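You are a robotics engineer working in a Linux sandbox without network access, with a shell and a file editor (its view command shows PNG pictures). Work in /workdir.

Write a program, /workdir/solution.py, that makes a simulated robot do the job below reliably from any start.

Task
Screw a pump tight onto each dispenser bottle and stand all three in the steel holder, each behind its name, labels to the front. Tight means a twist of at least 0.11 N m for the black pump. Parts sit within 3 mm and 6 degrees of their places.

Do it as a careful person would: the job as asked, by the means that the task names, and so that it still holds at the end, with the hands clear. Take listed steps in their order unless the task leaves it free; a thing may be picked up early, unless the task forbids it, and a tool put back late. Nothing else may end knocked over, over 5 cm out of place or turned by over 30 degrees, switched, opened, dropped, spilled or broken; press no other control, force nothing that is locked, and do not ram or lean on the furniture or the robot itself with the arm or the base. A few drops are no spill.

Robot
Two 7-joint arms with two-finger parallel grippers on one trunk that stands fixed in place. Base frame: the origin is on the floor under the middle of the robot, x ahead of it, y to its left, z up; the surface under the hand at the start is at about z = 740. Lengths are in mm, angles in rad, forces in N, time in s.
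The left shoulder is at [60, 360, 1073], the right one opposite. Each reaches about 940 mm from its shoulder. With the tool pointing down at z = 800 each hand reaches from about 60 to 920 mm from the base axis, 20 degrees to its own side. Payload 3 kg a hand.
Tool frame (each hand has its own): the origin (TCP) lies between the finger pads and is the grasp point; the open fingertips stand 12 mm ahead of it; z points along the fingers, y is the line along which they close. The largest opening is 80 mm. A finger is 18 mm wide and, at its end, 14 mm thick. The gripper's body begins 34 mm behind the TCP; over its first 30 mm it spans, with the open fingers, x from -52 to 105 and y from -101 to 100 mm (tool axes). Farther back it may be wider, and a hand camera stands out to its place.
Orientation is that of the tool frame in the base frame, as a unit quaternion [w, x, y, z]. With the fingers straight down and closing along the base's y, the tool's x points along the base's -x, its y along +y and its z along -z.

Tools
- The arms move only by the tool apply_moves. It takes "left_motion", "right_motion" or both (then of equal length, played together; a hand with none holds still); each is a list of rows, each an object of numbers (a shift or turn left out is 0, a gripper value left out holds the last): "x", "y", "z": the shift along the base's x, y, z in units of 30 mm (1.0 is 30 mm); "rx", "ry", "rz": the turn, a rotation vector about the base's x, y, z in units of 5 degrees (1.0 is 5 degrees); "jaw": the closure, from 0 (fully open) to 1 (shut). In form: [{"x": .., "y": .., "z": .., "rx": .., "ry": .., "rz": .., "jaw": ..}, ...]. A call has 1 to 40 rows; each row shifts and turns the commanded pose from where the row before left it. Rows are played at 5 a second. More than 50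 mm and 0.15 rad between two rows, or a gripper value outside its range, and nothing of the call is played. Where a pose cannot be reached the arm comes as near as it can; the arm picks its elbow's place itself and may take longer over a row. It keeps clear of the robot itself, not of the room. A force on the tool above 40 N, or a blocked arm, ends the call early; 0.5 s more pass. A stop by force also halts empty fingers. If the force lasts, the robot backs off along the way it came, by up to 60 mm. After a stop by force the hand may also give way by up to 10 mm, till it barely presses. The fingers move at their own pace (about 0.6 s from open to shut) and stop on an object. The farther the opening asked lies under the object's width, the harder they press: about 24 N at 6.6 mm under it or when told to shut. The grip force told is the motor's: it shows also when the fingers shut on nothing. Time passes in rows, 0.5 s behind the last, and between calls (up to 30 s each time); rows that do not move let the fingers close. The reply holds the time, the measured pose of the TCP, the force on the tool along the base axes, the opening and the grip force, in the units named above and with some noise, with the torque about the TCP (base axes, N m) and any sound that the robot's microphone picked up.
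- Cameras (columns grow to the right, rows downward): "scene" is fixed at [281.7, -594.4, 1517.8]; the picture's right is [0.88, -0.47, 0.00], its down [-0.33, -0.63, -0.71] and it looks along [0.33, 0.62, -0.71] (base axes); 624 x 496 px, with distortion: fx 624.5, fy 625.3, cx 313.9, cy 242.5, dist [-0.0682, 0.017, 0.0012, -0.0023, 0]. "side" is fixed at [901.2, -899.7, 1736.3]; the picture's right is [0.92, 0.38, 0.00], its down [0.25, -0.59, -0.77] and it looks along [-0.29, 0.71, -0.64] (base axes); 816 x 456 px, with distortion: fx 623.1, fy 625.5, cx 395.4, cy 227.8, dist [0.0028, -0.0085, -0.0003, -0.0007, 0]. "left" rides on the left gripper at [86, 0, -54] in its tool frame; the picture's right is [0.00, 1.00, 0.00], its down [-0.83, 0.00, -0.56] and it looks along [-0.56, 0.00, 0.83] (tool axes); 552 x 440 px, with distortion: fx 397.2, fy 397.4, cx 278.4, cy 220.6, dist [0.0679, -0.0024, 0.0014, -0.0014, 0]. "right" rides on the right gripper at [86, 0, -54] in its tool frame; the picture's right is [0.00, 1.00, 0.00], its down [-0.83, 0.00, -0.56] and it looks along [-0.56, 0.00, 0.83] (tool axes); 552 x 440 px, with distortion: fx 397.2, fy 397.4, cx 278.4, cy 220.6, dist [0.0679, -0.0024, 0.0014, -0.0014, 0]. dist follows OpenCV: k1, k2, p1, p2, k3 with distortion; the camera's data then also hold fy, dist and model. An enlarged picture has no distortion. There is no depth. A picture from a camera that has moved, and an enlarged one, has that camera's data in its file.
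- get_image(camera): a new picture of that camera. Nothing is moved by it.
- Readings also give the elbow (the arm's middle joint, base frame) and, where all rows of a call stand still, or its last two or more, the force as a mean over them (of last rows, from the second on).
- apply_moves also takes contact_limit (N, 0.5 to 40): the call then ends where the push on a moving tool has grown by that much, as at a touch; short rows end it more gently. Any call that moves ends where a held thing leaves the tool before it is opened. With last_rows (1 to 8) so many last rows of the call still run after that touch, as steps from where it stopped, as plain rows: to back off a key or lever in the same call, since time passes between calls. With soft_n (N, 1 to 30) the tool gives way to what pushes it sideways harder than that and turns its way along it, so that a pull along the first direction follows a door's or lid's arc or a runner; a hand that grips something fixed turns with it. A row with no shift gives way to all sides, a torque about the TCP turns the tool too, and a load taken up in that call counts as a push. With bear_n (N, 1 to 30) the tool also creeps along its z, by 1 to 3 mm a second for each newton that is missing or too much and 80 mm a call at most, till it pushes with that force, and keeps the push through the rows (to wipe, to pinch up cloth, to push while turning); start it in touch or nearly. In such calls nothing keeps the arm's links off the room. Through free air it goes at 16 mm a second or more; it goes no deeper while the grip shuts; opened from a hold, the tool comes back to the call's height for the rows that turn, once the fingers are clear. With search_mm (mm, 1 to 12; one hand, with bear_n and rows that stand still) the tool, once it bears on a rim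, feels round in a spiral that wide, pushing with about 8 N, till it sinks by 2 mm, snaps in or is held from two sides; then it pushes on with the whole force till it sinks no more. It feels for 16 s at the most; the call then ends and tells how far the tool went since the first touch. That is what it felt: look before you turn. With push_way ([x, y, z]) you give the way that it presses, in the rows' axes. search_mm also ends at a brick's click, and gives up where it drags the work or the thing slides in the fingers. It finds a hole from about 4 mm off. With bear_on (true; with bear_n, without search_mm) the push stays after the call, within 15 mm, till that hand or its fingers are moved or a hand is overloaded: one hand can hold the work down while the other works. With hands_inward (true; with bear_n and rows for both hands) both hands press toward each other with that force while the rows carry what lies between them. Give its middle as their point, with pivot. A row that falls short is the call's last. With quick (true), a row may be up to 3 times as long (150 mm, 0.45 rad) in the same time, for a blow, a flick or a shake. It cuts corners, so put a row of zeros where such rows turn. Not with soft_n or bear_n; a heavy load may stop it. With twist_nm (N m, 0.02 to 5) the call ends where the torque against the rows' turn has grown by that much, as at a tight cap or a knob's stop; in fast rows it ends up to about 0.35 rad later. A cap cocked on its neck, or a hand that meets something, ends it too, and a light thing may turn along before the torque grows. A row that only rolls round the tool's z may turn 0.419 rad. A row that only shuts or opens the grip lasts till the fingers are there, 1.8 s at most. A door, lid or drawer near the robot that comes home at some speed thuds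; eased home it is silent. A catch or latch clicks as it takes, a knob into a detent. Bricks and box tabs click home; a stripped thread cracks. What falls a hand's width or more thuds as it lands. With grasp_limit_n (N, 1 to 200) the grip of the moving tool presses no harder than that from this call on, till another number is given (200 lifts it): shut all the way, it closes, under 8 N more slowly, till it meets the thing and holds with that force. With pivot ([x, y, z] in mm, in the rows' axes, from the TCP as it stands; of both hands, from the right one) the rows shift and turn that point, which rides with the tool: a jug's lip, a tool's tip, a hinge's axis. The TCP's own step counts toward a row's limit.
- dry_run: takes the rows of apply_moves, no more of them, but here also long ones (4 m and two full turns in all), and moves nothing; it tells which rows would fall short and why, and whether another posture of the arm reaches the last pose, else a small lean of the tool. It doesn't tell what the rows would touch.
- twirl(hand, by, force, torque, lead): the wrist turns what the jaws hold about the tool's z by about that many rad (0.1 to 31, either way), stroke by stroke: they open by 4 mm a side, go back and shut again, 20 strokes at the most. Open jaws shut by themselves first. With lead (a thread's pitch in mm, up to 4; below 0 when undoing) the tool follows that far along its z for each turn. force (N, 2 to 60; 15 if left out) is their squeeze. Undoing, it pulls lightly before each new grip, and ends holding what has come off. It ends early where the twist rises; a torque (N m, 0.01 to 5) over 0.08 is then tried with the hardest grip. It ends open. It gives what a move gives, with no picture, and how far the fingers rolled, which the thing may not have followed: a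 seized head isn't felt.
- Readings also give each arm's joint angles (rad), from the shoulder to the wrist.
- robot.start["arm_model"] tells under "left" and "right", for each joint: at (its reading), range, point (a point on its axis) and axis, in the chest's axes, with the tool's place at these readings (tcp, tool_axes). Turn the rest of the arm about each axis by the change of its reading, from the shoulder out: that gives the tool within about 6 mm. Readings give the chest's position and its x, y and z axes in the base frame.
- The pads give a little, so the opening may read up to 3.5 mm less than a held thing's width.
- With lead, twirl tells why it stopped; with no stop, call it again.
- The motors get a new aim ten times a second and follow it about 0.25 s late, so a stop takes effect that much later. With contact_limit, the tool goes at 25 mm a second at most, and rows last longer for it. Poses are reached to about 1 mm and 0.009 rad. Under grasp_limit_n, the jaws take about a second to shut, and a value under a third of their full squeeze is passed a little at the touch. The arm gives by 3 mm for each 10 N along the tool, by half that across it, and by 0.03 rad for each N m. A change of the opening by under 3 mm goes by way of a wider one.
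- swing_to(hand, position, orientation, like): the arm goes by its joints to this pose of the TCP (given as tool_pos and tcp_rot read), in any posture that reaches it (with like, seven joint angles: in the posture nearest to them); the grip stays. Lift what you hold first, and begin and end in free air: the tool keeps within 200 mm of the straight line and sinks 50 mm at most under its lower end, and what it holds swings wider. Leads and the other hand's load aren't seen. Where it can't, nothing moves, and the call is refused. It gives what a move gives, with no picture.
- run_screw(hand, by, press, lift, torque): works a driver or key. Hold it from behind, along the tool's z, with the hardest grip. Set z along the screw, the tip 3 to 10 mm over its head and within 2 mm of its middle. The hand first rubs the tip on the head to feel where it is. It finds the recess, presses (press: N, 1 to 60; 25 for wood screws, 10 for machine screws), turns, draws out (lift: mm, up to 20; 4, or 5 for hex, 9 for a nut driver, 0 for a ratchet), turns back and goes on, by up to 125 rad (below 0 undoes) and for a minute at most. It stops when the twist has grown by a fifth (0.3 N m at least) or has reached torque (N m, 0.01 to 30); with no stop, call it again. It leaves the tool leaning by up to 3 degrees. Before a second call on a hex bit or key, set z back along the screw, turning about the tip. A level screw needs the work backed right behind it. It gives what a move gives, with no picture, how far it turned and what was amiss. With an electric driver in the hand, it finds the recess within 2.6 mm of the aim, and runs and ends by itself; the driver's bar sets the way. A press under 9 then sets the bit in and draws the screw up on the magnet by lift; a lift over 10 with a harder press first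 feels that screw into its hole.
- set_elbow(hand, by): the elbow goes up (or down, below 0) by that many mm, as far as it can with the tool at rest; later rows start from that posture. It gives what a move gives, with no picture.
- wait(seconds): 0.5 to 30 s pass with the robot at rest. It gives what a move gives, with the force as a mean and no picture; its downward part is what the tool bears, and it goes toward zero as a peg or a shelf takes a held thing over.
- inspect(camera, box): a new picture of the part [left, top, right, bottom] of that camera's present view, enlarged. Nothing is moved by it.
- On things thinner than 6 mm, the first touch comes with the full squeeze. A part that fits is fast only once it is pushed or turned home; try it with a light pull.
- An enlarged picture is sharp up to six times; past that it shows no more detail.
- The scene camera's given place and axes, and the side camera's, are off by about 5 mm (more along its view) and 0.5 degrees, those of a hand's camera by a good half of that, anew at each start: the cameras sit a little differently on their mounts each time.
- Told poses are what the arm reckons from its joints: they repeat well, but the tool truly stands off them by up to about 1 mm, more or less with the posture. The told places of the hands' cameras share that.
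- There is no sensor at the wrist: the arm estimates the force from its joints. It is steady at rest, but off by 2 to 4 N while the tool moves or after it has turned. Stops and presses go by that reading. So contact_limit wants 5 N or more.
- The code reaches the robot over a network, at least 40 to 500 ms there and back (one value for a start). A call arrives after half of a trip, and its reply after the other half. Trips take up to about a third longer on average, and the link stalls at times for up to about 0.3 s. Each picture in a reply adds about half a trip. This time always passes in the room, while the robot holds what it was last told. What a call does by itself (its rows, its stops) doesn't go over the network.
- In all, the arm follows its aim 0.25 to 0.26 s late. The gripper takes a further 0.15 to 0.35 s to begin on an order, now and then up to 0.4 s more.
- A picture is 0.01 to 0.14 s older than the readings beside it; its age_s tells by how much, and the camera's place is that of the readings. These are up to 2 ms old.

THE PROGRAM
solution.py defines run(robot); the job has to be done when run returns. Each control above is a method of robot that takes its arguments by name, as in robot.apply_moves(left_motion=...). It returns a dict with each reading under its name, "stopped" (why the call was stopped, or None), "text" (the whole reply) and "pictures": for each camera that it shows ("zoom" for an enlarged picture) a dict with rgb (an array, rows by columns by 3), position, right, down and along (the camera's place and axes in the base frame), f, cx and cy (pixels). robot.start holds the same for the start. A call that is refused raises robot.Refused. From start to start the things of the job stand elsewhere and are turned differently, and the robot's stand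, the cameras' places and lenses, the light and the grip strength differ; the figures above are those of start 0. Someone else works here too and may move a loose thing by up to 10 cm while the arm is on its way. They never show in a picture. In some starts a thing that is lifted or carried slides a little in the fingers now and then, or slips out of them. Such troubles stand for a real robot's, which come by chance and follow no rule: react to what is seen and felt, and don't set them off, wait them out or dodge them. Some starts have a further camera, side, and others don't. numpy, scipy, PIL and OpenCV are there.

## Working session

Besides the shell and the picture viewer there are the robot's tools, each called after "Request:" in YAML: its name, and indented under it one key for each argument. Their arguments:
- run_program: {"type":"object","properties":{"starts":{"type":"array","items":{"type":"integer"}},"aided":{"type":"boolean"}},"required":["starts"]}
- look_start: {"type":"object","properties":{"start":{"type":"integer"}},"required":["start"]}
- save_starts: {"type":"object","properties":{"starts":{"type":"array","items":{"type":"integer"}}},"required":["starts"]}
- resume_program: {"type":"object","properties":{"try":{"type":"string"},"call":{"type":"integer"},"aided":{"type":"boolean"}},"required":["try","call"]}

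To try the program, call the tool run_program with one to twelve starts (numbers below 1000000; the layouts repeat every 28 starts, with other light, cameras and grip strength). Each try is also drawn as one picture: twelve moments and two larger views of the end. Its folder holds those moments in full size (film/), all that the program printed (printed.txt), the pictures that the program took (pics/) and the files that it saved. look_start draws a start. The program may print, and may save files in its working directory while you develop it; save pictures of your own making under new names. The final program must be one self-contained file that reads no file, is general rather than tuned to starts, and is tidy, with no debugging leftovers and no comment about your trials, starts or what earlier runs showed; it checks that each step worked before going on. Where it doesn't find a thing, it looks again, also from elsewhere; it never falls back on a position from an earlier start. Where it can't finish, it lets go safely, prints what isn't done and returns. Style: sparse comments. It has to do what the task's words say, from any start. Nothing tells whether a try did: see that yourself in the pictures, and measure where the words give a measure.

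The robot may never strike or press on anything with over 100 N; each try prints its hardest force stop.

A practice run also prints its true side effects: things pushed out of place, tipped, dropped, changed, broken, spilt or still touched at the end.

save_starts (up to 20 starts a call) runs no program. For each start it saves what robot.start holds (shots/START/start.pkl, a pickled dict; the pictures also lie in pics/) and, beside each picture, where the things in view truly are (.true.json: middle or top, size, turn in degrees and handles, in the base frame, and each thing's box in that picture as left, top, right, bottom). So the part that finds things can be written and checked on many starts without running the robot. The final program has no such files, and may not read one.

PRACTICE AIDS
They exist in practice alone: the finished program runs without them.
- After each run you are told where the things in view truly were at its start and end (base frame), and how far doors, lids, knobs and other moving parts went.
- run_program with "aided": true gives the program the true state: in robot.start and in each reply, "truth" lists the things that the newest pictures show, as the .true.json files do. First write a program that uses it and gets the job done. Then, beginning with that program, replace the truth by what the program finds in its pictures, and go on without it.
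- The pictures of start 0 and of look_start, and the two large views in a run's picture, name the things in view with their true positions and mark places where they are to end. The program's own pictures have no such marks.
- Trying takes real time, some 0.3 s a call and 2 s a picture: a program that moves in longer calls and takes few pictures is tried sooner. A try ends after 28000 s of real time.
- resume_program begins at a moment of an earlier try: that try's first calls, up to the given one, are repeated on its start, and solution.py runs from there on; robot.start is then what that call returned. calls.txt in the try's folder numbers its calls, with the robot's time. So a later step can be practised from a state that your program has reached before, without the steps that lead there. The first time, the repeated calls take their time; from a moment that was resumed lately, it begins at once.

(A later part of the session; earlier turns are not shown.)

```bash
cd /workdir/dev; wc -l p[0-9]_*.py; cat p1_core.py p2_shapes.py
```

```text
  323 p1_core.py
  133 p2_shapes.py
  149 p3_view.py
  274 p4_find.py
  292 p5_move.py
  322 p6_job.py
 1493 total
"""Screws a pump onto each of three dispenser bottles and stands them in their holder.

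Lengths are in mm and angles in rad; a pose is a 4 x 4 matrix in the base frame.
"""
import contextlib
import itertools

import cv2
import numpy as np
from numpy.linalg import inv as inverse
from scipy import ndimage
from scipy.spatial.transform import Rotation

TABLE = 740.0
DEG = np.pi / 180
X, Y, Z = np.eye(3)


class Trouble(Exception):
    """A step did not work; the job goes on from a fresh look."""


# ---------------------------------------------------------------- poses

def unit(v):
    v = np.asarray(v, float)
    return v / np.maximum(np.linalg.norm(v, axis=-1, keepdims=True), 1e-9)


def wrap(angle):
    return (angle + np.pi) % (2 * np.pi) - np.pi


def bearing(v):
    return np.arctan2(v[1], v[0])


def heading(angle):
    return np.array([np.cos(angle), np.sin(angle), 0.0])


def pose(place=(0, 0, 0), axes=np.eye(3)):
    result = np.eye(4)
    result[:3, :3], result[:3, 3] = axes, place
    return result


def shift(x=0.0, y=0.0, z=0.0):
    return pose((x, y, z))


def turn(vector):
    return pose(axes=cv2.Rodrigues(np.asarray(vector, float))[0])


def upright(xy, z, yaw=0.0):
    return shift(xy[0], xy[1], z) @ turn(yaw * Z)


def apply(t, points):
    return np.asarray(points, float) @ t[:3, :3].T + t[:3, 3]


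def raised(t, by):
    return shift(z=by) @ t


def at_height(t, z):
    return raised(t, z - t[2, 3])


def yaw_of(t):
    return bearing(t[:, 0])


def difference(a, b):
    """The shift and the rotation vector that lead from pose a to pose b."""
    return b[:3, 3] - a[:3, 3], Rotation.from_matrix(b[:3, :3] @ a[:3, :3].T).as_rotvec()


def nudged(t, step, spin):
    return pose(t[:3, 3] + step, turn(spin)[:3, :3] @ t[:3, :3])


def apart(a, b):
    return float(np.linalg.norm(a[:2, 3] - b[:2, 3]))


def over(xy, z, yaw, lean=0.0):
    """A tool pose with the fingers down and the camera toward yaw; lean turns the fingers that way."""
    return upright(xy, z, yaw) @ turn(np.pi * X) @ turn(lean * Y)


# ---------------------------------------------------------------- arms

def box_points(xs, ys, zs, spacing=1e9):
    """Points on the surface of a box; by default its corners."""
    lines = [np.linspace(a, b, int((b - a) / spacing) + 2) for a, b in (xs, ys, zs)]
    grid = np.array(list(itertools.product(*lines)))
    return grid[((grid == grid.min(0)) | (grid == grid.max(0))).any(1)]


HAND_BODY = np.vstack([
    box_points((-20, 20), (-101, 101), (-110, -34), 18),
    box_points((-52, -30), (-16, 16), (-82, -46), 18),
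    box_points((76, 110), (-13, 13), (-83, -49), 18),
    box_points((25, 76), (-6, 6), (-95, -70), 18),
])


def finger_points(opening):
    inner = opening / 2
    one = np.vstack([box_points((-9, 9), (inner, inner + 14), (-6, 12)),
                     box_points((-11, 11), (inner + 12, inner + 26), (-34, -22))])
    return np.vstack([one, one * (1, -1, 1)])


class Arm:
    """Kinematics and outline of one arm, for many postures at a time."""

    def __init__(self, model, chest, side):
        self.home = np.array(model["at"])
        self.axes = unit(model["axis"]) @ chest[:3, :3].T
        self.points = apply(chest, model["point"])
        self.low, self.high = np.array(model["range"]).T
        tool_axes = Rotation.from_matrix(np.array(model["tool_axes"]).T).as_matrix()
        self.tool = chest @ pose(model["tcp"], tool_axes)
        self.shoulder, elbow, wrist = self.points[0], self.points[3], self.points[4]
        along = self.axes[4] * np.sign(self.axes[4] @ (wrist - elbow))
        inward = -side * self.axes[5] * np.sign(self.axes[5][1])
        behind = [apply(self.tool, (0, 0, -z)) for z in (130, 165, 207, 240)]
        self.balls = [(3, elbow, 80), (3, wrist - 290 * along, 62), (4, wrist - 220 * along, 58),
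                      (4, wrist - 160 * along + 40 * inward, 52), (4, wrist - 100 * along + 75 * inward, 45),
                      (4, wrist - 50 * along + 85 * inward, 45), (4, wrist + 80 * inward, 56), (4, wrist, 58),
                      (5, (wrist + behind[2]) / 2, 54), (5, behind[0], 45), (5, behind[1], 45),
                      (5, behind[2], 47), (5, behind[3], 47),
                      (6, apply(self.tool, (0, 68, -130)), 28), (6, apply(self.tool, (0, -68, -130)), 28)]

    def links(self, q):
        frames, total = [], np.eye(4)
        for axis, point, angle in zip(self.axes, self.points, (q - self.home).T):
            cross = np.cross(np.eye(3), axis)
            step = np.tile(np.eye(4), (len(q), 1, 1))
            step[:, :3, :3] += (np.sin(angle)[:, None, None] * cross
                                + (1 - np.cos(angle))[:, None, None] * (cross @ cross))
            step[:, :3, 3] = point - step[:, :3, :3] @ point
            total = total @ step
            frames.append(total)
        return frames

    def solve(self, goals, seeds, rounds=30):
        """Postures for the goals, and how far each stays from a joint's end (below 0: not reached)."""
        goals = np.asarray(goals).reshape(-1, 4, 4)
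        q = np.broadcast_to(seeds, (len(goals), 7)).copy()
        miss = np.ones(len(goals))
        for _ in range(rounds):
            live = np.flatnonzero(miss > 5e-4)
            if not len(live):
                break
            frames = self.links(q[live])
            tool = frames[-1] @ self.tool
            spin = Rotation.from_matrix(goals[live, :3, :3] @ tool[:, :3, :3].transpose(0, 2, 1)).as_rotvec()
            error = np.hstack([(goals[live, :3, 3] - tool[:, :3, 3]) / 400, spin])
            miss[live] = np.linalg.norm(error, axis=1)
            jacobian = np.empty((len(live), 6, 7))
            for j, frame in enumerate(frames):
                axis = frame[:, :3, :3] @ self.axes[j]
                lever = tool[:, :3, 3] - frame[:, :3, :3] @ self.points[j] - frame[:, :3, 3]
                jacobian[:, :3, j], jacobian[:, 3:, j] = np.cross(axis, lever) / 400, axis
            back = jacobian.transpose(0, 2, 1)
            step = (back @ np.linalg.solve(jacobian @ back + 1e-3 * np.eye(6), error[..., None]))[..., 0]
            step *= np.minimum(1, 0.3 / np.maximum(np.abs(step).max(1, keepdims=True), 1e-9))
            q[live] = np.clip(q[live] + step, self.low, self.high)
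        # The elbow is stretched at 0.47 rad, well before its stop.
        slack = np.minimum(np.minimum(q - self.low, self.high - q).min(1), (q[:, 3] - 0.47) / 2.5)
        return q, np.where(miss < 3e-3, slack, -1.0)

    def natural(self, goals, twists=(0.0, 1.6, -1.6)):
        """Like solve, beginning with the elbow up and the wrist unwound."""
        goals = np.asarray(goals).reshape(-1, 4, 4)
        out = goals[:, :3, 3] - 200 * goals[:, :3, 2] - self.shoulder
        seeds = np.tile([0, 0.2, 0, 2.0, twists[0], 0.95, 0], (len(goals), 1))
        seeds[:, 0] = np.arctan2(out[:, 1], out[:, 0]) * np.sign(self.axes[0][2])
        middle = (self.low[6] + self.high[6]) / 2
        seeds[:, 6] = middle
        relative = (self.links(seeds)[-1] @ self.tool)[:, :3, :3].transpose(0, 2, 1) @ goals[:, :3, :3]
        roll = np.arctan2(relative[:, 1, 0] - relative[:, 0, 1], relative[:, 0, 0] + relative[:, 1, 1])
        seeds[:, 6] = np.clip(middle + roll * self.roll_sign, self.low[6], self.high[6])
        postures, slack = self.solve(goals, seeds)
        again = (slack < 0.1) & (goals[:, 2, 2] > -0.85) & (np.linalg.norm(out, axis=1) < 900)
        if len(twists) > 1 and again.any():
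            postures[again], slack[again] = self.natural(goals[again], twists[1:])
        return postures, slack

    @property
    def roll_sign(self):
        return np.sign(self.axes[6] @ self.tool[:3, 2])

    def outline(self, q, opening):
        """Centres (postures, points, 3) and radii of balls that cover forearm and hand."""
        frames = self.links(np.atleast_2d(q))
        tool = frames[-1] @ self.tool
        hand = np.vstack([HAND_BODY, finger_points(opening)])
        centres = [frames[j][:, None, :3, :3] @ c + frames[j][:, None, :3, 3] for j, c, _ in self.balls]
        centres.append(hand @ tool[:, :3, :3].transpose(0, 2, 1) + tool[:, None, :3, 3])
        return np.concatenate(centres, 1), np.r_[[r for _, _, r in self.balls], np.zeros(len(hand))]


class Hand:
    """Moves one hand and takes its pictures."""

    def __init__(self, robot, name, readings):
        self.robot, self.name, self.readings = robot, name, readings
        self.side = 1 if name == "left" else -1
        chest = pose(readings["chest position"], np.array(readings["chest axes"]).T)
        self.arm = Arm(readings["arm_model"][name], chest, self.side)
        self.aim = self.pose
        self.load, self.grip, self.way_back = None, None, None
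        self.mount, self.doubt = np.eye(4), 1.0
        self.first_view = View(robot.start["pictures"][name], self)

    def read(self, key):
        return np.array(self.readings[f"{self.name}_{key}"], float)

    @property
    def pose(self):
        return pose(self.read("tool_pos"), Rotation.from_quat(np.roll(self.read("tcp_rot"), -1)).as_matrix())

    @property
    def joints(self):
        return self.read("joint angles")

    @property
    def opening(self):
        return float(self.read("grip_width"))

    def play(self, rows, **options):
        """Plays the rows and returns why they were stopped, or None."""
        for first in range(0, len(rows), 40):
            reply = self.robot.apply_moves(**{f"{self.name}_motion": rows[first:first + 40]}, **options)
            self.readings.update(reply)
            if reply["stopped"]:
                return reply["stopped"]
        return None

    @staticmethod
    def row(step, spin):
        return dict(zip(("x", "y", "z", "rx", "ry", "rz"), map(float, np.r_[step / 30, spin / (5 * DEG)])))

    def go(self, *goals, speed=200, **options):
        """Moves through the goals in straight lines and returns why it was stopped, or None."""
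        rows = []
        for goal in goals:
            step, spin = difference(self.aim, goal)
            count = int(max(np.linalg.norm(step) / (0.2 * speed), np.linalg.norm(spin) / 0.145)) + 1
            rows += [self.row(step / count, spin / count)] * count
            self.aim = goal
        stopped = self.play(rows, **options)
        step, spin = difference(self.aim, self.pose)
        if stopped or np.linalg.norm(step) > 6 or np.linalg.norm(spin) > 3 * DEG:
            self.aim = self.pose
            return stopped or "it fell short"
        return None

    def move(self, *goals, **options):
        stopped = self.go(*goals, **options)
        if stopped:
            raise Trouble(f"the {self.name} hand did not get through: {stopped}")

    def way_to(self, goal, count):
        """Poses on the straight way to a goal, rolling in the sense that the wrist allows."""
        roll = self.arm.roll_sign * (self.arm.natural(goal)[0][0, 6] - self.joints[6])
        step, spin = difference(self.aim @ turn(roll * Z), goal)
        shares = np.arange(1, count + 1) / count
        return np.array([nudged(self.aim @ turn(share * roll * Z), share * step, share * spin) for share in shares])

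    def settle(self, goal, within=0.3):
        """Trims the aim until the measured place is the goal's."""
        for _ in range(4):
            step, spin = difference(self.pose, goal)
            if np.linalg.norm(step[:2]) < within and abs(step[2]) < 1:
                break
            self.move(nudged(self.aim, 0.7 * step, 0.5 * spin))

    def swing(self, goal, like):
        quaternion = np.roll(Rotation.from_matrix(goal[:3, :3]).as_quat(), 1)
        reply = self.robot.swing_to(hand=self.name, position=goal[:3, 3].tolist(),
                                    orientation=quaternion.tolist(), like=like.tolist())
        self.readings.update(reply)
        self.aim = self.pose
        if reply["stopped"]:
            raise Trouble(f"the {self.name} arm did not get through: {reply['stopped']}")

    def lower(self, goal, speed=25):
        """Goes down to the goal or till something bears; returns the height that is left."""
        for _ in range(3):
            before = self.pose[2, 3]
            if not self.go(goal, speed=speed, contact_limit=7 if speed > 20 else 5):
                break
            if before - self.pose[2, 3] < 1.5:
                break
        return self.pose[2, 3] - goal[2, 3]

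    def open(self, width=80):
        self.load = None
        if abs(self.opening - width) > 1.5:
            self.play([{"jaw": 1 - width / 80}])

    def shut(self, force=200):
        self.play([{"jaw": 1.0}], grasp_limit_n=force)
        return self.opening

    def look(self, points=None):
        """A new view; with points, enlarged to the part of the picture that holds them."""
        if points is None:
            return View(self.robot.get_image(camera=self.name)["pictures"][self.name], self)
        whole = self.first_view
        seen = whole.project(apply(whole.tool @ inverse(self.pose), points))
        size = np.array(whole.image.shape[1::-1])
        half = size * np.clip((np.ptp(seen, axis=0) / size).max() / 2 + 0.04, 0.1, 0.5)
        middle = np.clip((seen.min(0) + seen.max(0)) / 2, half, size - half)
        box = np.r_[middle - half, middle + half].astype(int).tolist()
        return View(self.robot.inspect(camera=self.name, box=box)["pictures"]["zoom"], self)

# ---------------------------------------------------------------- the parts
# Every part has z up and -y to its front (label, spout, names).  A pump's origin is the middle of
# its collar's lower edge, any other part's the middle of its foot.

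KINDS = ("shampoo", "conditioner", "shower gel")
BOTTLE_RADIUS, BOTTLE_HEIGHT = 26.0, 152.0
TUBE_LENGTH, PUMP_HEIGHT, COLLAR_RADIUS = 125.0, 44.0, 15.65
THREAD_START, THREAD_SEAT, THREAD_TURN = 143.3, 137.3, 4 * np.pi
THREAD_LEAD = (THREAD_START - THREAD_SEAT) / THREAD_TURN
HOLDER_HEIGHT, HOLDER_FLOOR, HOLDER_HOLES = 45.0, 7.0, (-82.0, 0.0, 82.0)
RACK_HEIGHT, RACK_HOLES = 135.0, (-65.0, 0.0, 65.0)
LEAFLET_SLOPE = 62 * DEG


def ring(radius, z=0.0, x=0.0, count=48):
    """Points and tangents of a level circle."""
    angle = np.arange(count) * 2 * np.pi / count
    out = np.column_stack([np.cos(angle), np.sin(angle), np.zeros(count)])
    return radius * out + (x, 0, z), np.cross(Z, out)


def line(a, b, spacing=5.0):
    a, b = np.array(a, float), np.array(b, float)
    points = np.linspace(a, b, int(np.linalg.norm(b - a) / spacing) + 2)[1:-1]
    return points, np.tile(unit(b - a), (len(points), 1))


def rectangle(x, y, z):
    corners = [(x, y, z), (-x, y, z), (-x, -y, z), (x, -y, z)]
    return [line(corners[i - 1], corners[i]) for i in range(4)]


def lathed(*profile):
    return np.vstack([ring(radius, z)[0] for radius, z in profile])


def rod(a, b, radius):
    """A round bar in the y-z plane."""
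    across = np.array([X, unit(np.cross(X, np.subtract(b, a)))])
    circle = ring(radius, count=16)[0][:, :2] @ across
    return np.vstack([circle + a, circle + b])


def solid(low, high, radius=0.0, x=(0, 0), y=(0, 0)):
    """An upright box, grown sideways by a radius."""
    return np.mean([x, y, (low, high)], 1), np.ptp([x, y, (low, high)], axis=1) / 2, radius


class Shape:
    """A part's convex pieces and curves, which pictures show, and the solids that it fills."""

    def __init__(self, pieces=(), curves=(), solids=(), black=(), spacing=2.5):
        self.pieces, self.solids, self.spacing = list(pieces), solids, spacing
        self.black = np.reshape(black, (-1, 3))
        self.points, self.tangents = (np.vstack([np.empty((0, 3))] + [c[i] for c in curves]) for i in (0, 1))
        self.corners = np.vstack([self.points, *self.pieces])

    def distance(self, points):
        nearest = np.inf
        for middle, half, radius in self.solids:
            out = np.abs(points - middle) - half
            aside = np.linalg.norm(np.maximum(out[..., :2], 0), axis=-1) + np.minimum(out[..., :2].max(-1), 0) - radius
            outside = np.hypot(np.maximum(aside, 0), np.maximum(out[..., 2], 0))
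            nearest = np.minimum(nearest, outside + np.minimum(np.maximum(aside, out[..., 2]), 0))
        return nearest

    def edges(self, view, place):
        """Points of the part that lie on edges in the view, and the edges' normals there."""
        hulls = []
        for piece in self.pieces:
            flat = view.project(apply(place, piece))
            order = cv2.convexHull(np.float32(flat), returnPoints=False)[:, 0]
            order = np.r_[order, order[0]]
            hulls.append((piece[order], flat[order], unit(np.diff(flat[order], axis=0))[:, ::-1] * (1, -1)))
        along = view.project(apply(place, self.points + self.tangents)) - view.project(apply(place, self.points))
        points, normals = [self.points], [unit(along)[:, ::-1] * (1, -1)]
        for corners, flat, outward in hulls:
            run = np.r_[0, np.cumsum(np.linalg.norm(np.diff(corners, axis=0), axis=1))]
            marks = np.arange(self.spacing / 2, run[-1], self.spacing)
            samples = np.column_stack([np.interp(marks, run, c) for c in corners.T])
            seen = view.project(apply(place, samples))
            free = np.ones(len(samples), bool)
            for _, other, away in hulls:
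                if other is not flat:
                    free &= (seen @ away.T - (other[:-1] * away).sum(1)).max(1) > 1.5
            points.append(samples[free])
            normals.append(outward[np.searchsorted(run, marks) - 1][free])
        return np.vstack(points), np.vstack(normals)


def pump_solids(z, play=0.0):
    return [solid(z, z + 20 + play, 16), solid(z, z + PUMP_HEIGHT + play, 12),
            solid(z + 30, z + 42 + play, 4, y=(-35, 0))]


BODY = lathed((23, 0), (25.2, 1.2), (26, 4), (26, 118), (24.8, 125), (23, 128), (20, 131), (13, 135.5))
NECK = lathed((12, 135), (11.7, BOTTLE_HEIGHT))
BODY_SOLIDS = [solid(0, 132, BOTTLE_RADIUS), solid(0, BOTTLE_HEIGHT, 12)]
COLLAR = lathed((COLLAR_RADIUS, 0), (COLLAR_RADIUS, 16.5), (14, 19))
STEM = lathed((6.5, 19), (6.5, 32))
HEAD = lathed((12.1, 32), (12.1, 42), (10, PUMP_HEIGHT))
SPOUT = [rod((0, -8, 38), (0, -30, 38), 3.55), rod((0, -30, 38), (0, -35.5, 33), 3.45)]
SPOUT_LINE = line((0, -16, 38), (0, -34, 38), 3)[0]
TOP = [COLLAR, STEM, HEAD, *SPOUT]
TUBE = [lathed((3, -TUBE_LENGTH), (3, -26)), lathed((3.3, -26), (7.5, -18), (7.5, 0))]
BLACK = np.vstack([ring(12.5, 14, count=12)[0], ring(8, 37, count=6)[0]])
LEAFLET_TOP = 300 * np.array([np.cos(LEAFLET_SLOPE), np.sin(LEAFLET_SLOPE)])

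BARE_BODY = Shape([BODY, NECK])
BOTTLE = Shape([BODY, NECK], [ring(9.4, BOTTLE_HEIGHT)], BODY_SOLIDS)
DISPENSER = Shape([BODY] + [piece + THREAD_SEAT * Z for piece in TOP], [], BODY_SOLIDS + pump_solids(THREAD_SEAT),
                  BLACK + THREAD_SEAT * Z, 2.0)
PUMP = Shape(TOP + TUBE, [], pump_solids(0) + [solid(-TUBE_LENGTH, 0, 3), solid(-25, 0, 7.5)], BLACK, 1.5)
PUMP_TOP = Shape(TOP, [], pump_solids(0), BLACK, 1.0)
HOLDER = Shape([], rectangle(128, 36, HOLDER_HEIGHT) + [ring(27, HOLDER_HEIGHT, x) for x in HOLDER_HOLES],
               [solid(0, HOLDER_HEIGHT, x=(-128, 128), y=(-36, 36))])
RACK = Shape([box_points((-105, 105), (-25, 25), (RACK_HEIGHT - 3, RACK_HEIGHT)), box_points((-105, 105), (-45, 45), (0, 4)),
              box_points((-105, -102), (-25, 25), (0, RACK_HEIGHT)), box_points((102, 105), (-25, 25), (0, RACK_HEIGHT))],
             [], [solid(0, RACK_HEIGHT, x=(-105, 105), y=(-25, 25)), solid(0, 4, x=(-105, 105), y=(-45, 45))], spacing=4)
# The leaflet's last solid is the wall behind it.
LEAFLET = Shape([], [line((-210, 0, 3), (210, 0, 3))] + [line((x, 0, 3), (x, *LEAFLET_TOP / 3)) for x in (-210, 210)],
                [solid(0, (k + 1) * LEAFLET_TOP[1] / 8, x=(-210, 210), y=(k * LEAFLET_TOP[0] / 8, 195)) for k in range(8)]
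                + [solid(0, 2000, x=(-900, 900), y=(200, 900))])
ARM_BASE = Shape(solids=[solid(0, 320, 100)])
TABLE_EDGE = Shape([], [line((-350, 0, 0), (350, 0, 0))])

# Flat pieces of the parts, to search for.
MOUTH = Shape([], [ring(9.4, BOTTLE_HEIGHT)])
CROWN = Shape([HEAD + THREAD_SEAT * Z], black=ring(8, THREAD_SEAT + 40, count=6)[0])
FLAT_PUMP = Shape([COLLAR, HEAD, *TUBE], black=BLACK)
RACK_TOP = Shape([], rectangle(105, 25, RACK_HEIGHT) + [ring(8.5, RACK_HEIGHT, x, 24) for x in RACK_HOLES])
LEAFLET_FOOT = Shape([], [line((-210, 0, 3), (210, 0, 3))])
```

```bash
cd /workdir/dev; cat p5_move.py
```

```text
# ---------------------------------------------------------------- handling things

HOVER, CARRY = 62.0, 50.0
PECKS = [r * heading(k * 2 * np.pi / n) for r, n in ((0, 2), (1.1, 6), (2.1, 10), (3.1, 14)) for k in range(n)]
STAND_SIDE, TABLE_SIDE = 470.0, 640.0


class Grasp:
    """Where the tool is on a part's axis, and how thick the part is there."""

    def __init__(self, height, width, yaw, lean, cost=0.0):
        self.tool = over((0, 0), height, yaw * DEG, lean * DEG) @ shift(z=-3.5)
        self.width, self.opening, self.cost = width, 80 if width > 40 else width + 16, cost

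    def suits(self, shape):
        body = np.vstack([HAND_BODY, box_points((-20, 20), (-40, 40), (-40, -34), 4), finger_points(self.opening)])
        return shape.distance(apply(self.tool, body)).min() > 2


def collar_grasps(height, leans=(0,)):
    """Grasps on the collar's flats that keep the fingers off the spout."""
    return [Grasp(height + 12.5, 30.5, front + aside, lean, abs(aside) / 60 + abs(lean) / 8)
            for front in (-90, 90) for aside in (0, -30, 30) for lean in leans]


def grasps_for(part):
    if not part.standing:
        height, width = (10, 31) if part.shape is PUMP else (88, 51.5)
        grasps = [Grasp(height, width, yaw, sign * lean, abs(lean - 65) / 30)
                  for yaw, sign in ((0, 1), (180, -1)) for lean in (45, 55, 65, 75, 90)]
    elif part.shape is BOTTLE:
        grasps = [Grasp(118 + abs(lean) / 6, 51.5, yaw, lean, abs(lean) / 8)
                  for yaw in range(0, 360, 30) for lean in (0, -12, 12, -24, 24)]
    else:
        grasps = collar_grasps(THREAD_SEAT * (part.shape is DISPENSER), (0, -12, 12, -24, 24))
    return [grasp for grasp in grasps if grasp.suits(part.shape)]


def flat_grasps(part):
    """Grasps on a lying part that is to stay lying."""
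    spots = ((10, 31), (-38, 5), (-60, 5), (-85, 5), (-110, 5)) if part.shape is PUMP else ((75, 51.5), (100, 51.5), (45, 51.5))
    grasps = [Grasp(height, width, yaw, sign * lean, k + abs(lean - 90) / 30) for k, (height, width) in enumerate(spots)
              for yaw, sign in ((0, 1), (180, -1)) for lean in (55, 70, 90, 110, 125)]
    return [grasp for grasp in grasps if grasp.suits(part.shape)]


def all_round(places, step=30):
    return [place @ turn(yaw * DEG * Z) for place in places for yaw in range(0, 360, step)]


class Handler:
    """Plans and makes the moves that look at, take and set down things."""

    def __init__(self, robot):
        readings = dict(robot.start)
        self.robot, self.scene = robot, Scene()
        self.left, self.right = self.hands = [Hand(robot, name, readings) for name in ("left", "right")]
        self.bases = [Part(ARM_BASE, "arm", upright(hand.arm.shoulder, TABLE)) for hand in self.hands]

    def other(self, hand):
        return self.right if hand is self.left else self.left

    def clearance(self, hand, postures, opening, ignore=None, beside=None):
        """How far the arm stays from the things and from the other arm, as that stands or in the posture beside."""
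        centres, radii = hand.arm.outline(postures, opening)
        other, balls = self.other(hand), np.flatnonzero(radii)
        too_low = (centres[..., 2] - radii)[:, :-len(finger_points(0))].min(1) < TABLE + 5
        # Beside the robot's stand and past the table's ends there may be furniture.
        too_wide = (np.abs(centres[:, 0, 1]) > STAND_SIDE) | (np.abs(centres[:, balls, 1]).max(1) > TABLE_SIDE)
        radii = radii + 8 * (radii > 0)
        gaps = [part.distance(centres) for part in self.scene.parts + self.bases if part not in (ignore, hand.load)]
        theirs, sizes = other.arm.outline(other.joints if beside is None else beside, other.opening)
        between = np.linalg.norm(centres[:, balls, None] - theirs[:, None, balls], axis=-1) - sizes[balls]
        nearest = np.minimum((np.min(gaps, 0) - radii).min(1), (between.min(2) - radii[balls]).min(1))
        return np.where(too_low | too_wide, -1.0, nearest)

    def rate(self, hand, goals, opening=80, rise=0, ignore=None, beside=None):
        """What it costs to bring the tool down on each goal; infinite where it can't be done."""
        goals = np.reshape(goals, (-1, 4, 4))
        postures, slack = hand.arm.natural(goals)
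        if rise:
            slack = np.minimum(slack, hand.arm.solve(raised(goals, rise), postures)[1])
        costs = np.full(len(goals), np.inf)
        reached = np.flatnonzero(slack > 0.09)
        for batch in np.array_split(reached, len(reached) // 200 + 1) if len(reached) else []:
            gap = self.clearance(hand, postures[batch], opening, ignore, beside)
            costs[batch] = np.where(gap > 3, 0.4 / np.minimum(slack[batch], 0.6) + 20 / np.clip(gap, 3, 40), np.inf)
        return costs + np.maximum(-hand.side * goals[:, 1, 3] - 100, 0) / 200

    def crossing(self, hand, goal, posture, height):
        """The room that a swing to the goal at this height has, its two ends and its last posture."""
        arm, ends = hand.arm, []
        for low in (hand.aim, goal):
            end = at_height(low, max(low[2, 3], height))
            inward = (arm.shoulder - end[:3, 3]) * (1, 1, 0)
            if np.linalg.norm(inward) > 700:
                end[:3, 3] += 0.4 * unit(inward) * max(end[2, 3] - max(low[2, 3], 1060), 0)
            ends.append(end)
        (first, second), slack = arm.solve(ends, np.array([hand.joints, posture]))
        way = np.linspace(first, second, 24)
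        gaps = [self.clearance(hand, way, hand.opening).min() if slack.min() >= 0 else -1]
        if hand.load:
            carried = arm.links(way)[-1] @ arm.tool @ hand.grip
            points = np.vstack([apply(place, hand.load.shape.corners[::4]) for place in carried])
            gaps += [part.distance(points).min() for part in self.scene.parts if part is not hand.load]
            gaps.append(points[:, 2].min() - TABLE)
        return min(gaps), ends, second

    def travel(self, hand, goal):
        """Brings the tool to the goal, over whatever stands between."""
        start = hand.aim
        if apart(start, goal) < 20 and start[:3, 2] @ goal[:3, 2] > 0.95:
            return hand.move(*hand.way_to(goal, 3) if start[:3, 0] @ goal[:3, 0] < 0.9 else [goal])
        (posture,), (slack,) = hand.arm.natural(goal)
        if slack < 0.02:
            raise Trouble(f"the {hand.name} hand can't reach there")
        options = []
        for height in range(900, 1300, 40):
            if not options or options[-1][0] < 25:
                options.append(self.crossing(hand, goal, posture, height))
        gap, (first, last), posture = max(options, key=lambda option: option[0])
        if gap < 3:
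            raise Trouble(f"there is no free way for the {hand.name} hand")
        if first[2, 3] > start[2, 3]:
            hand.move(at_height(start, min(first[2, 3], max(start[2, 3], 1060))), first)
        hand.swing(last, posture)
        if last[2, 3] > goal[2, 3]:
            hand.move(at_height(goal, min(last[2, 3], max(goal[2, 3], 1060))), goal)

    def park(self, hand):
        goal = over((470, hand.side * 430), 1180, np.pi)
        if np.abs(hand.aim - goal)[:3, 3].max() > 15:
            self.travel(hand, goal)

    def look_from(self, hands, point, bearings, slopes, distance):
        """A view of a point from the handiest of these sides and heights."""
        options = []
        for hand in hands:
            lens = apply(inverse(hand.first_view.tool), hand.first_view.told[:3, 3])
            goals = []
            for side, slope in itertools.product(bearings, np.multiply(slopes, DEG)):
                eye = point + distance * (np.cos(slope) * heading(side) + np.sin(slope) * Z)
                goals.append(over(eye, eye[2], side, slope - 60 * DEG) @ pose(-lens))
            options += zip(self.rate(hand, goals) + np.linspace(0, 1, len(goals)), itertools.repeat(hand), goals)
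        cost, hand, goal = min(options, key=lambda option: option[0])
        if not np.isfinite(cost):
            raise Trouble("there is no place to look from")
        self.travel(hand, goal)
        return hand

    def sight(self, hand, part, free=None, least=0.45):
        """Measures a part that the hand is near."""
        shape = PUMP_TOP if part.shape is PUMP and part.standing else part.shape
        view = hand.look(apply(part.place, shape.corners) + 8 * unit(shape.corners - shape.corners.mean(0)))
        if shape in (HOLDER, RACK):
            for other in self.scene.bottles + self.scene.pumps:
                if other.place is not None:
                    view.blank(other.place, other.shape.pieces)
        place = fit(shape, part.place, [view], part.freedom if free is None else free, (8, 6, 4, 2.5, 1.5, 1, 0.7))
        if support(shape, place, [view]) < least:
            raise Trouble(f"the {part.name} is not where it was")
        part.place = place

    def circuit(self, hand, part):
        """Tool poses over a standing part, with the camera on four sides of it."""
        top = apply(part.place, part.shape.corners)[:, 2].max()
        middle = over(part.place[:2, 3], top + 45, bearing(hand.arm.shoulder - part.place[:3, 3]))
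        roll = hand.arm.roll_sign * (hand.arm.low[6] + hand.arm.high[6]) / 2
        return [middle @ turn((roll + side) * Z) for side in (-2.25, -0.75, 0.75, 2.25)]

    def look_round(self, hand, part):
        """Measures a standing part from all sides, which also trues up the hand's camera."""
        shape = PUMP_TOP if part.shape is PUMP else part.shape
        views = []
        for goal in self.circuit(hand, part):
            hand.move(goal) if views else self.travel(hand, goal)
            views.append(hand.look(apply(part.place, shape.corners * (1.3, 1.3, 1))))
        mount = hand.mount
        place = fit(shape, part.place, views, part.freedom, (10, 8, 6, 4, 2.5, 1.5, 1, 0.7), hand.doubt)
        if min(support(shape, place, [view]) for view in views) < 0.4:
            hand.mount = mount
            raise Trouble(f"the {part.name} is not where it was")
        part.place, hand.doubt = place, 0.5 if shape is PUMP_TOP else 0.2
        return views

    def plan(self, part, grasps, targets, rises, hands=None):
        """The best hand, grasp and target for moving a part, or None."""
        options = []
        for hand in hands or self.hands:
            taking = [self.rate(hand, part.frame @ grasp.tool, grasp.opening, rises[0], part)[0] + grasp.cost
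                      for grasp in grasps]
            for k in np.argsort(taking)[:max(4, 1500 // len(targets))]:
                if np.isfinite(taking[k]):
                    goals = raised(np.array(targets) @ grasps[k].tool, 6)
                    costs = self.rate(hand, goals, grasps[k].opening, rises[1], part)
                    options.append((taking[k] + costs.min(), hand, grasps[k], targets[costs.argmin()]))
        best = min(options, key=lambda option: option[0], default=(np.inf,))
        return best[1:] if np.isfinite(best[0]) else None

    def take(self, hand, part, grasp, free=None):
        hand.open(grasp.opening)
        self.travel(hand, raised(part.frame @ grasp.tool, HOVER))
        self.sight(hand, part, free)
        goal = part.frame @ grasp.tool
        hand.move(raised(goal, HOVER - 10))
        if hand.lower(goal) > 3:
            raise Trouble(f"the fingers met something at the {part.name}")
        hand.settle(goal)
        if abs(hand.shut() - grasp.width) > 4:
            raise Trouble(f"the fingers missed the {part.name}")
        hand.load, hand.grip = part, inverse(hand.pose) @ part.place

    def lift(self, hand, rise):
        hand.way_back = raised(hand.aim, rise), hand.aim
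        hand.move(hand.way_back[0], speed=80)

    def check_grip(self, hand, sunk=False):
        """Measures how the load sits in the fingers now."""
        part, (across, closing, along) = hand.load, hand.pose[:3, :3].T
        shape = PUMP_TOP if sunk and part.shape is PUMP else part.shape
        free = freedom((3 * across, 0.7 * closing, 3 * along), (2 * DEG * across, 6 * DEG * closing, 2 * DEG * along))
        view, results = hand.look(), []
        if hand.opening < 2:
            raise Trouble(f"the {part.name} slipped out of the fingers")
        for swung, slid in itertools.product((0, -10, 10, -20, 20), (0, 12, 24, 36)):
            guess = raised(hand.pose @ turn(swung * DEG * Y) @ hand.grip, -slid)
            place = fit(shape, guess, [view], free, (10, 8, 6, 4, 2.5, 1.5, 1, 0.7), about=hand.pose)
            results.append((support(shape, place, [view]) - 0.05 * bool(swung or slid), place))
            if results[-1][0] > 0.7:
                break
        score, place = max(results, key=lambda result: result[0])
        if score < 0.35:
            raise Trouble(f"the {part.name} does not sit right in the fingers")
        part.place, hand.grip = place, inverse(hand.pose) @ place

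    def low_way(self, hand, goal):
        """Tool poses that lead to the goal with the load low over the table and away from its edge."""
        scene, part, start = self.scene, hand.load, hand.aim
        below = start[2, 3] - apply(start @ hand.grip, part.shape.corners)[:, 2].min()
        heights = np.max([scene.relief(part, radius) + up for radius, up in ((42, below + 22), (70, 25), (125, -20))], 0)
        heights = np.maximum(heights, min(start[2, 3], goal[2, 3]))
        risks = (heights - below - TABLE) ** 2 * (1 + 9 * (scene.inside_edge(GROUND) < 60))
        ways = []
        for via in GROUND[100:-60:16, 80:-80:16].reshape(-1, 3):
            corners = np.array([start[:2, 3], via[:2], goal[:2, 3]])
            run = np.r_[0, np.cumsum(np.linalg.norm(np.diff(corners, axis=0), axis=1))]
            marks = np.linspace(0, run[-1], int(run[-1] / 22) + 4)
            path = np.column_stack([np.interp(marks, run, c) for c in corners.T])
            under = tuple(cells(path).T[::-1])
            ways.append((run[-1] * risks[under].mean(), np.c_[path, ndimage.maximum_filter1d(heights[under], 3)]))
        for _, path in sorted(ways, key=lambda way: way[0])[:30]:
            poses = np.r_[[start], hand.way_to(goal, len(path) - 1)]
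            poses[:, :3, 3] = path
            postures, slack = hand.arm.natural(poses)
            if slack.min() > 0.02 and self.clearance(hand, postures, hand.opening).min() > 3:
                return [*poses, goal]
        return None

    def bring(self, hand, target, rise):
        """Carries the load to just over its target, and looks at it again whenever it may have slid."""
        for _ in range(5):
            self.check_grip(hand)
            goal, width = raised(target, rise) @ inverse(hand.grip), hand.opening
            if apart(hand.load.place, target) < 25 and np.linalg.norm(difference(hand.aim, goal)[1]) < 4 * DEG:
                return hand.move(goal, speed=80)
            way = self.low_way(hand, goal) if hand.load.standing and goal[2, 2] < -0.85 else None
            if way is None:
                self.travel(hand, goal)
            while way and abs(hand.opening - width) < 3:
                hand.move(*way[:7], speed=120)
                way = way[7:]
        raise Trouble(f"the {hand.load.name} does not stay still in the fingers")

    def feed(self, hand, target, rim=0.0):
        """Lets the load down onto its target, trying round about if it lands on a rim so far over it."""
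        stages = [(rim + 4, 25), (rim - 4, 10), (4, 25), (-2, 8)]
        for offset in PECKS if rim else PECKS[:2]:
            goal = pose(offset) @ target @ inverse(hand.grip)
            for rise, speed in stages:
                if hand.pose[2, 3] - goal[2, 3] > rise + 1.5 > -1:
                    if hand.pose[2, 3] - goal[2, 3] > rim + 1:
                        hand.settle(at_height(goal, hand.pose[2, 3]))
                    if hand.lower(raised(hand.aim, goal[2, 3] + rise - hand.pose[2, 3]), speed) > 2.5 and rise > 0:
                        break
            else:
                return
            hand.move(raised(hand.aim, 8), speed=40)
            self.check_grip(hand, sunk=True)
            hand.move(at_height(pose(offset) @ target @ inverse(hand.grip), hand.aim[2, 3]), speed=40)
        raise Trouble(f"the {hand.load.name} met something on its way down")
```

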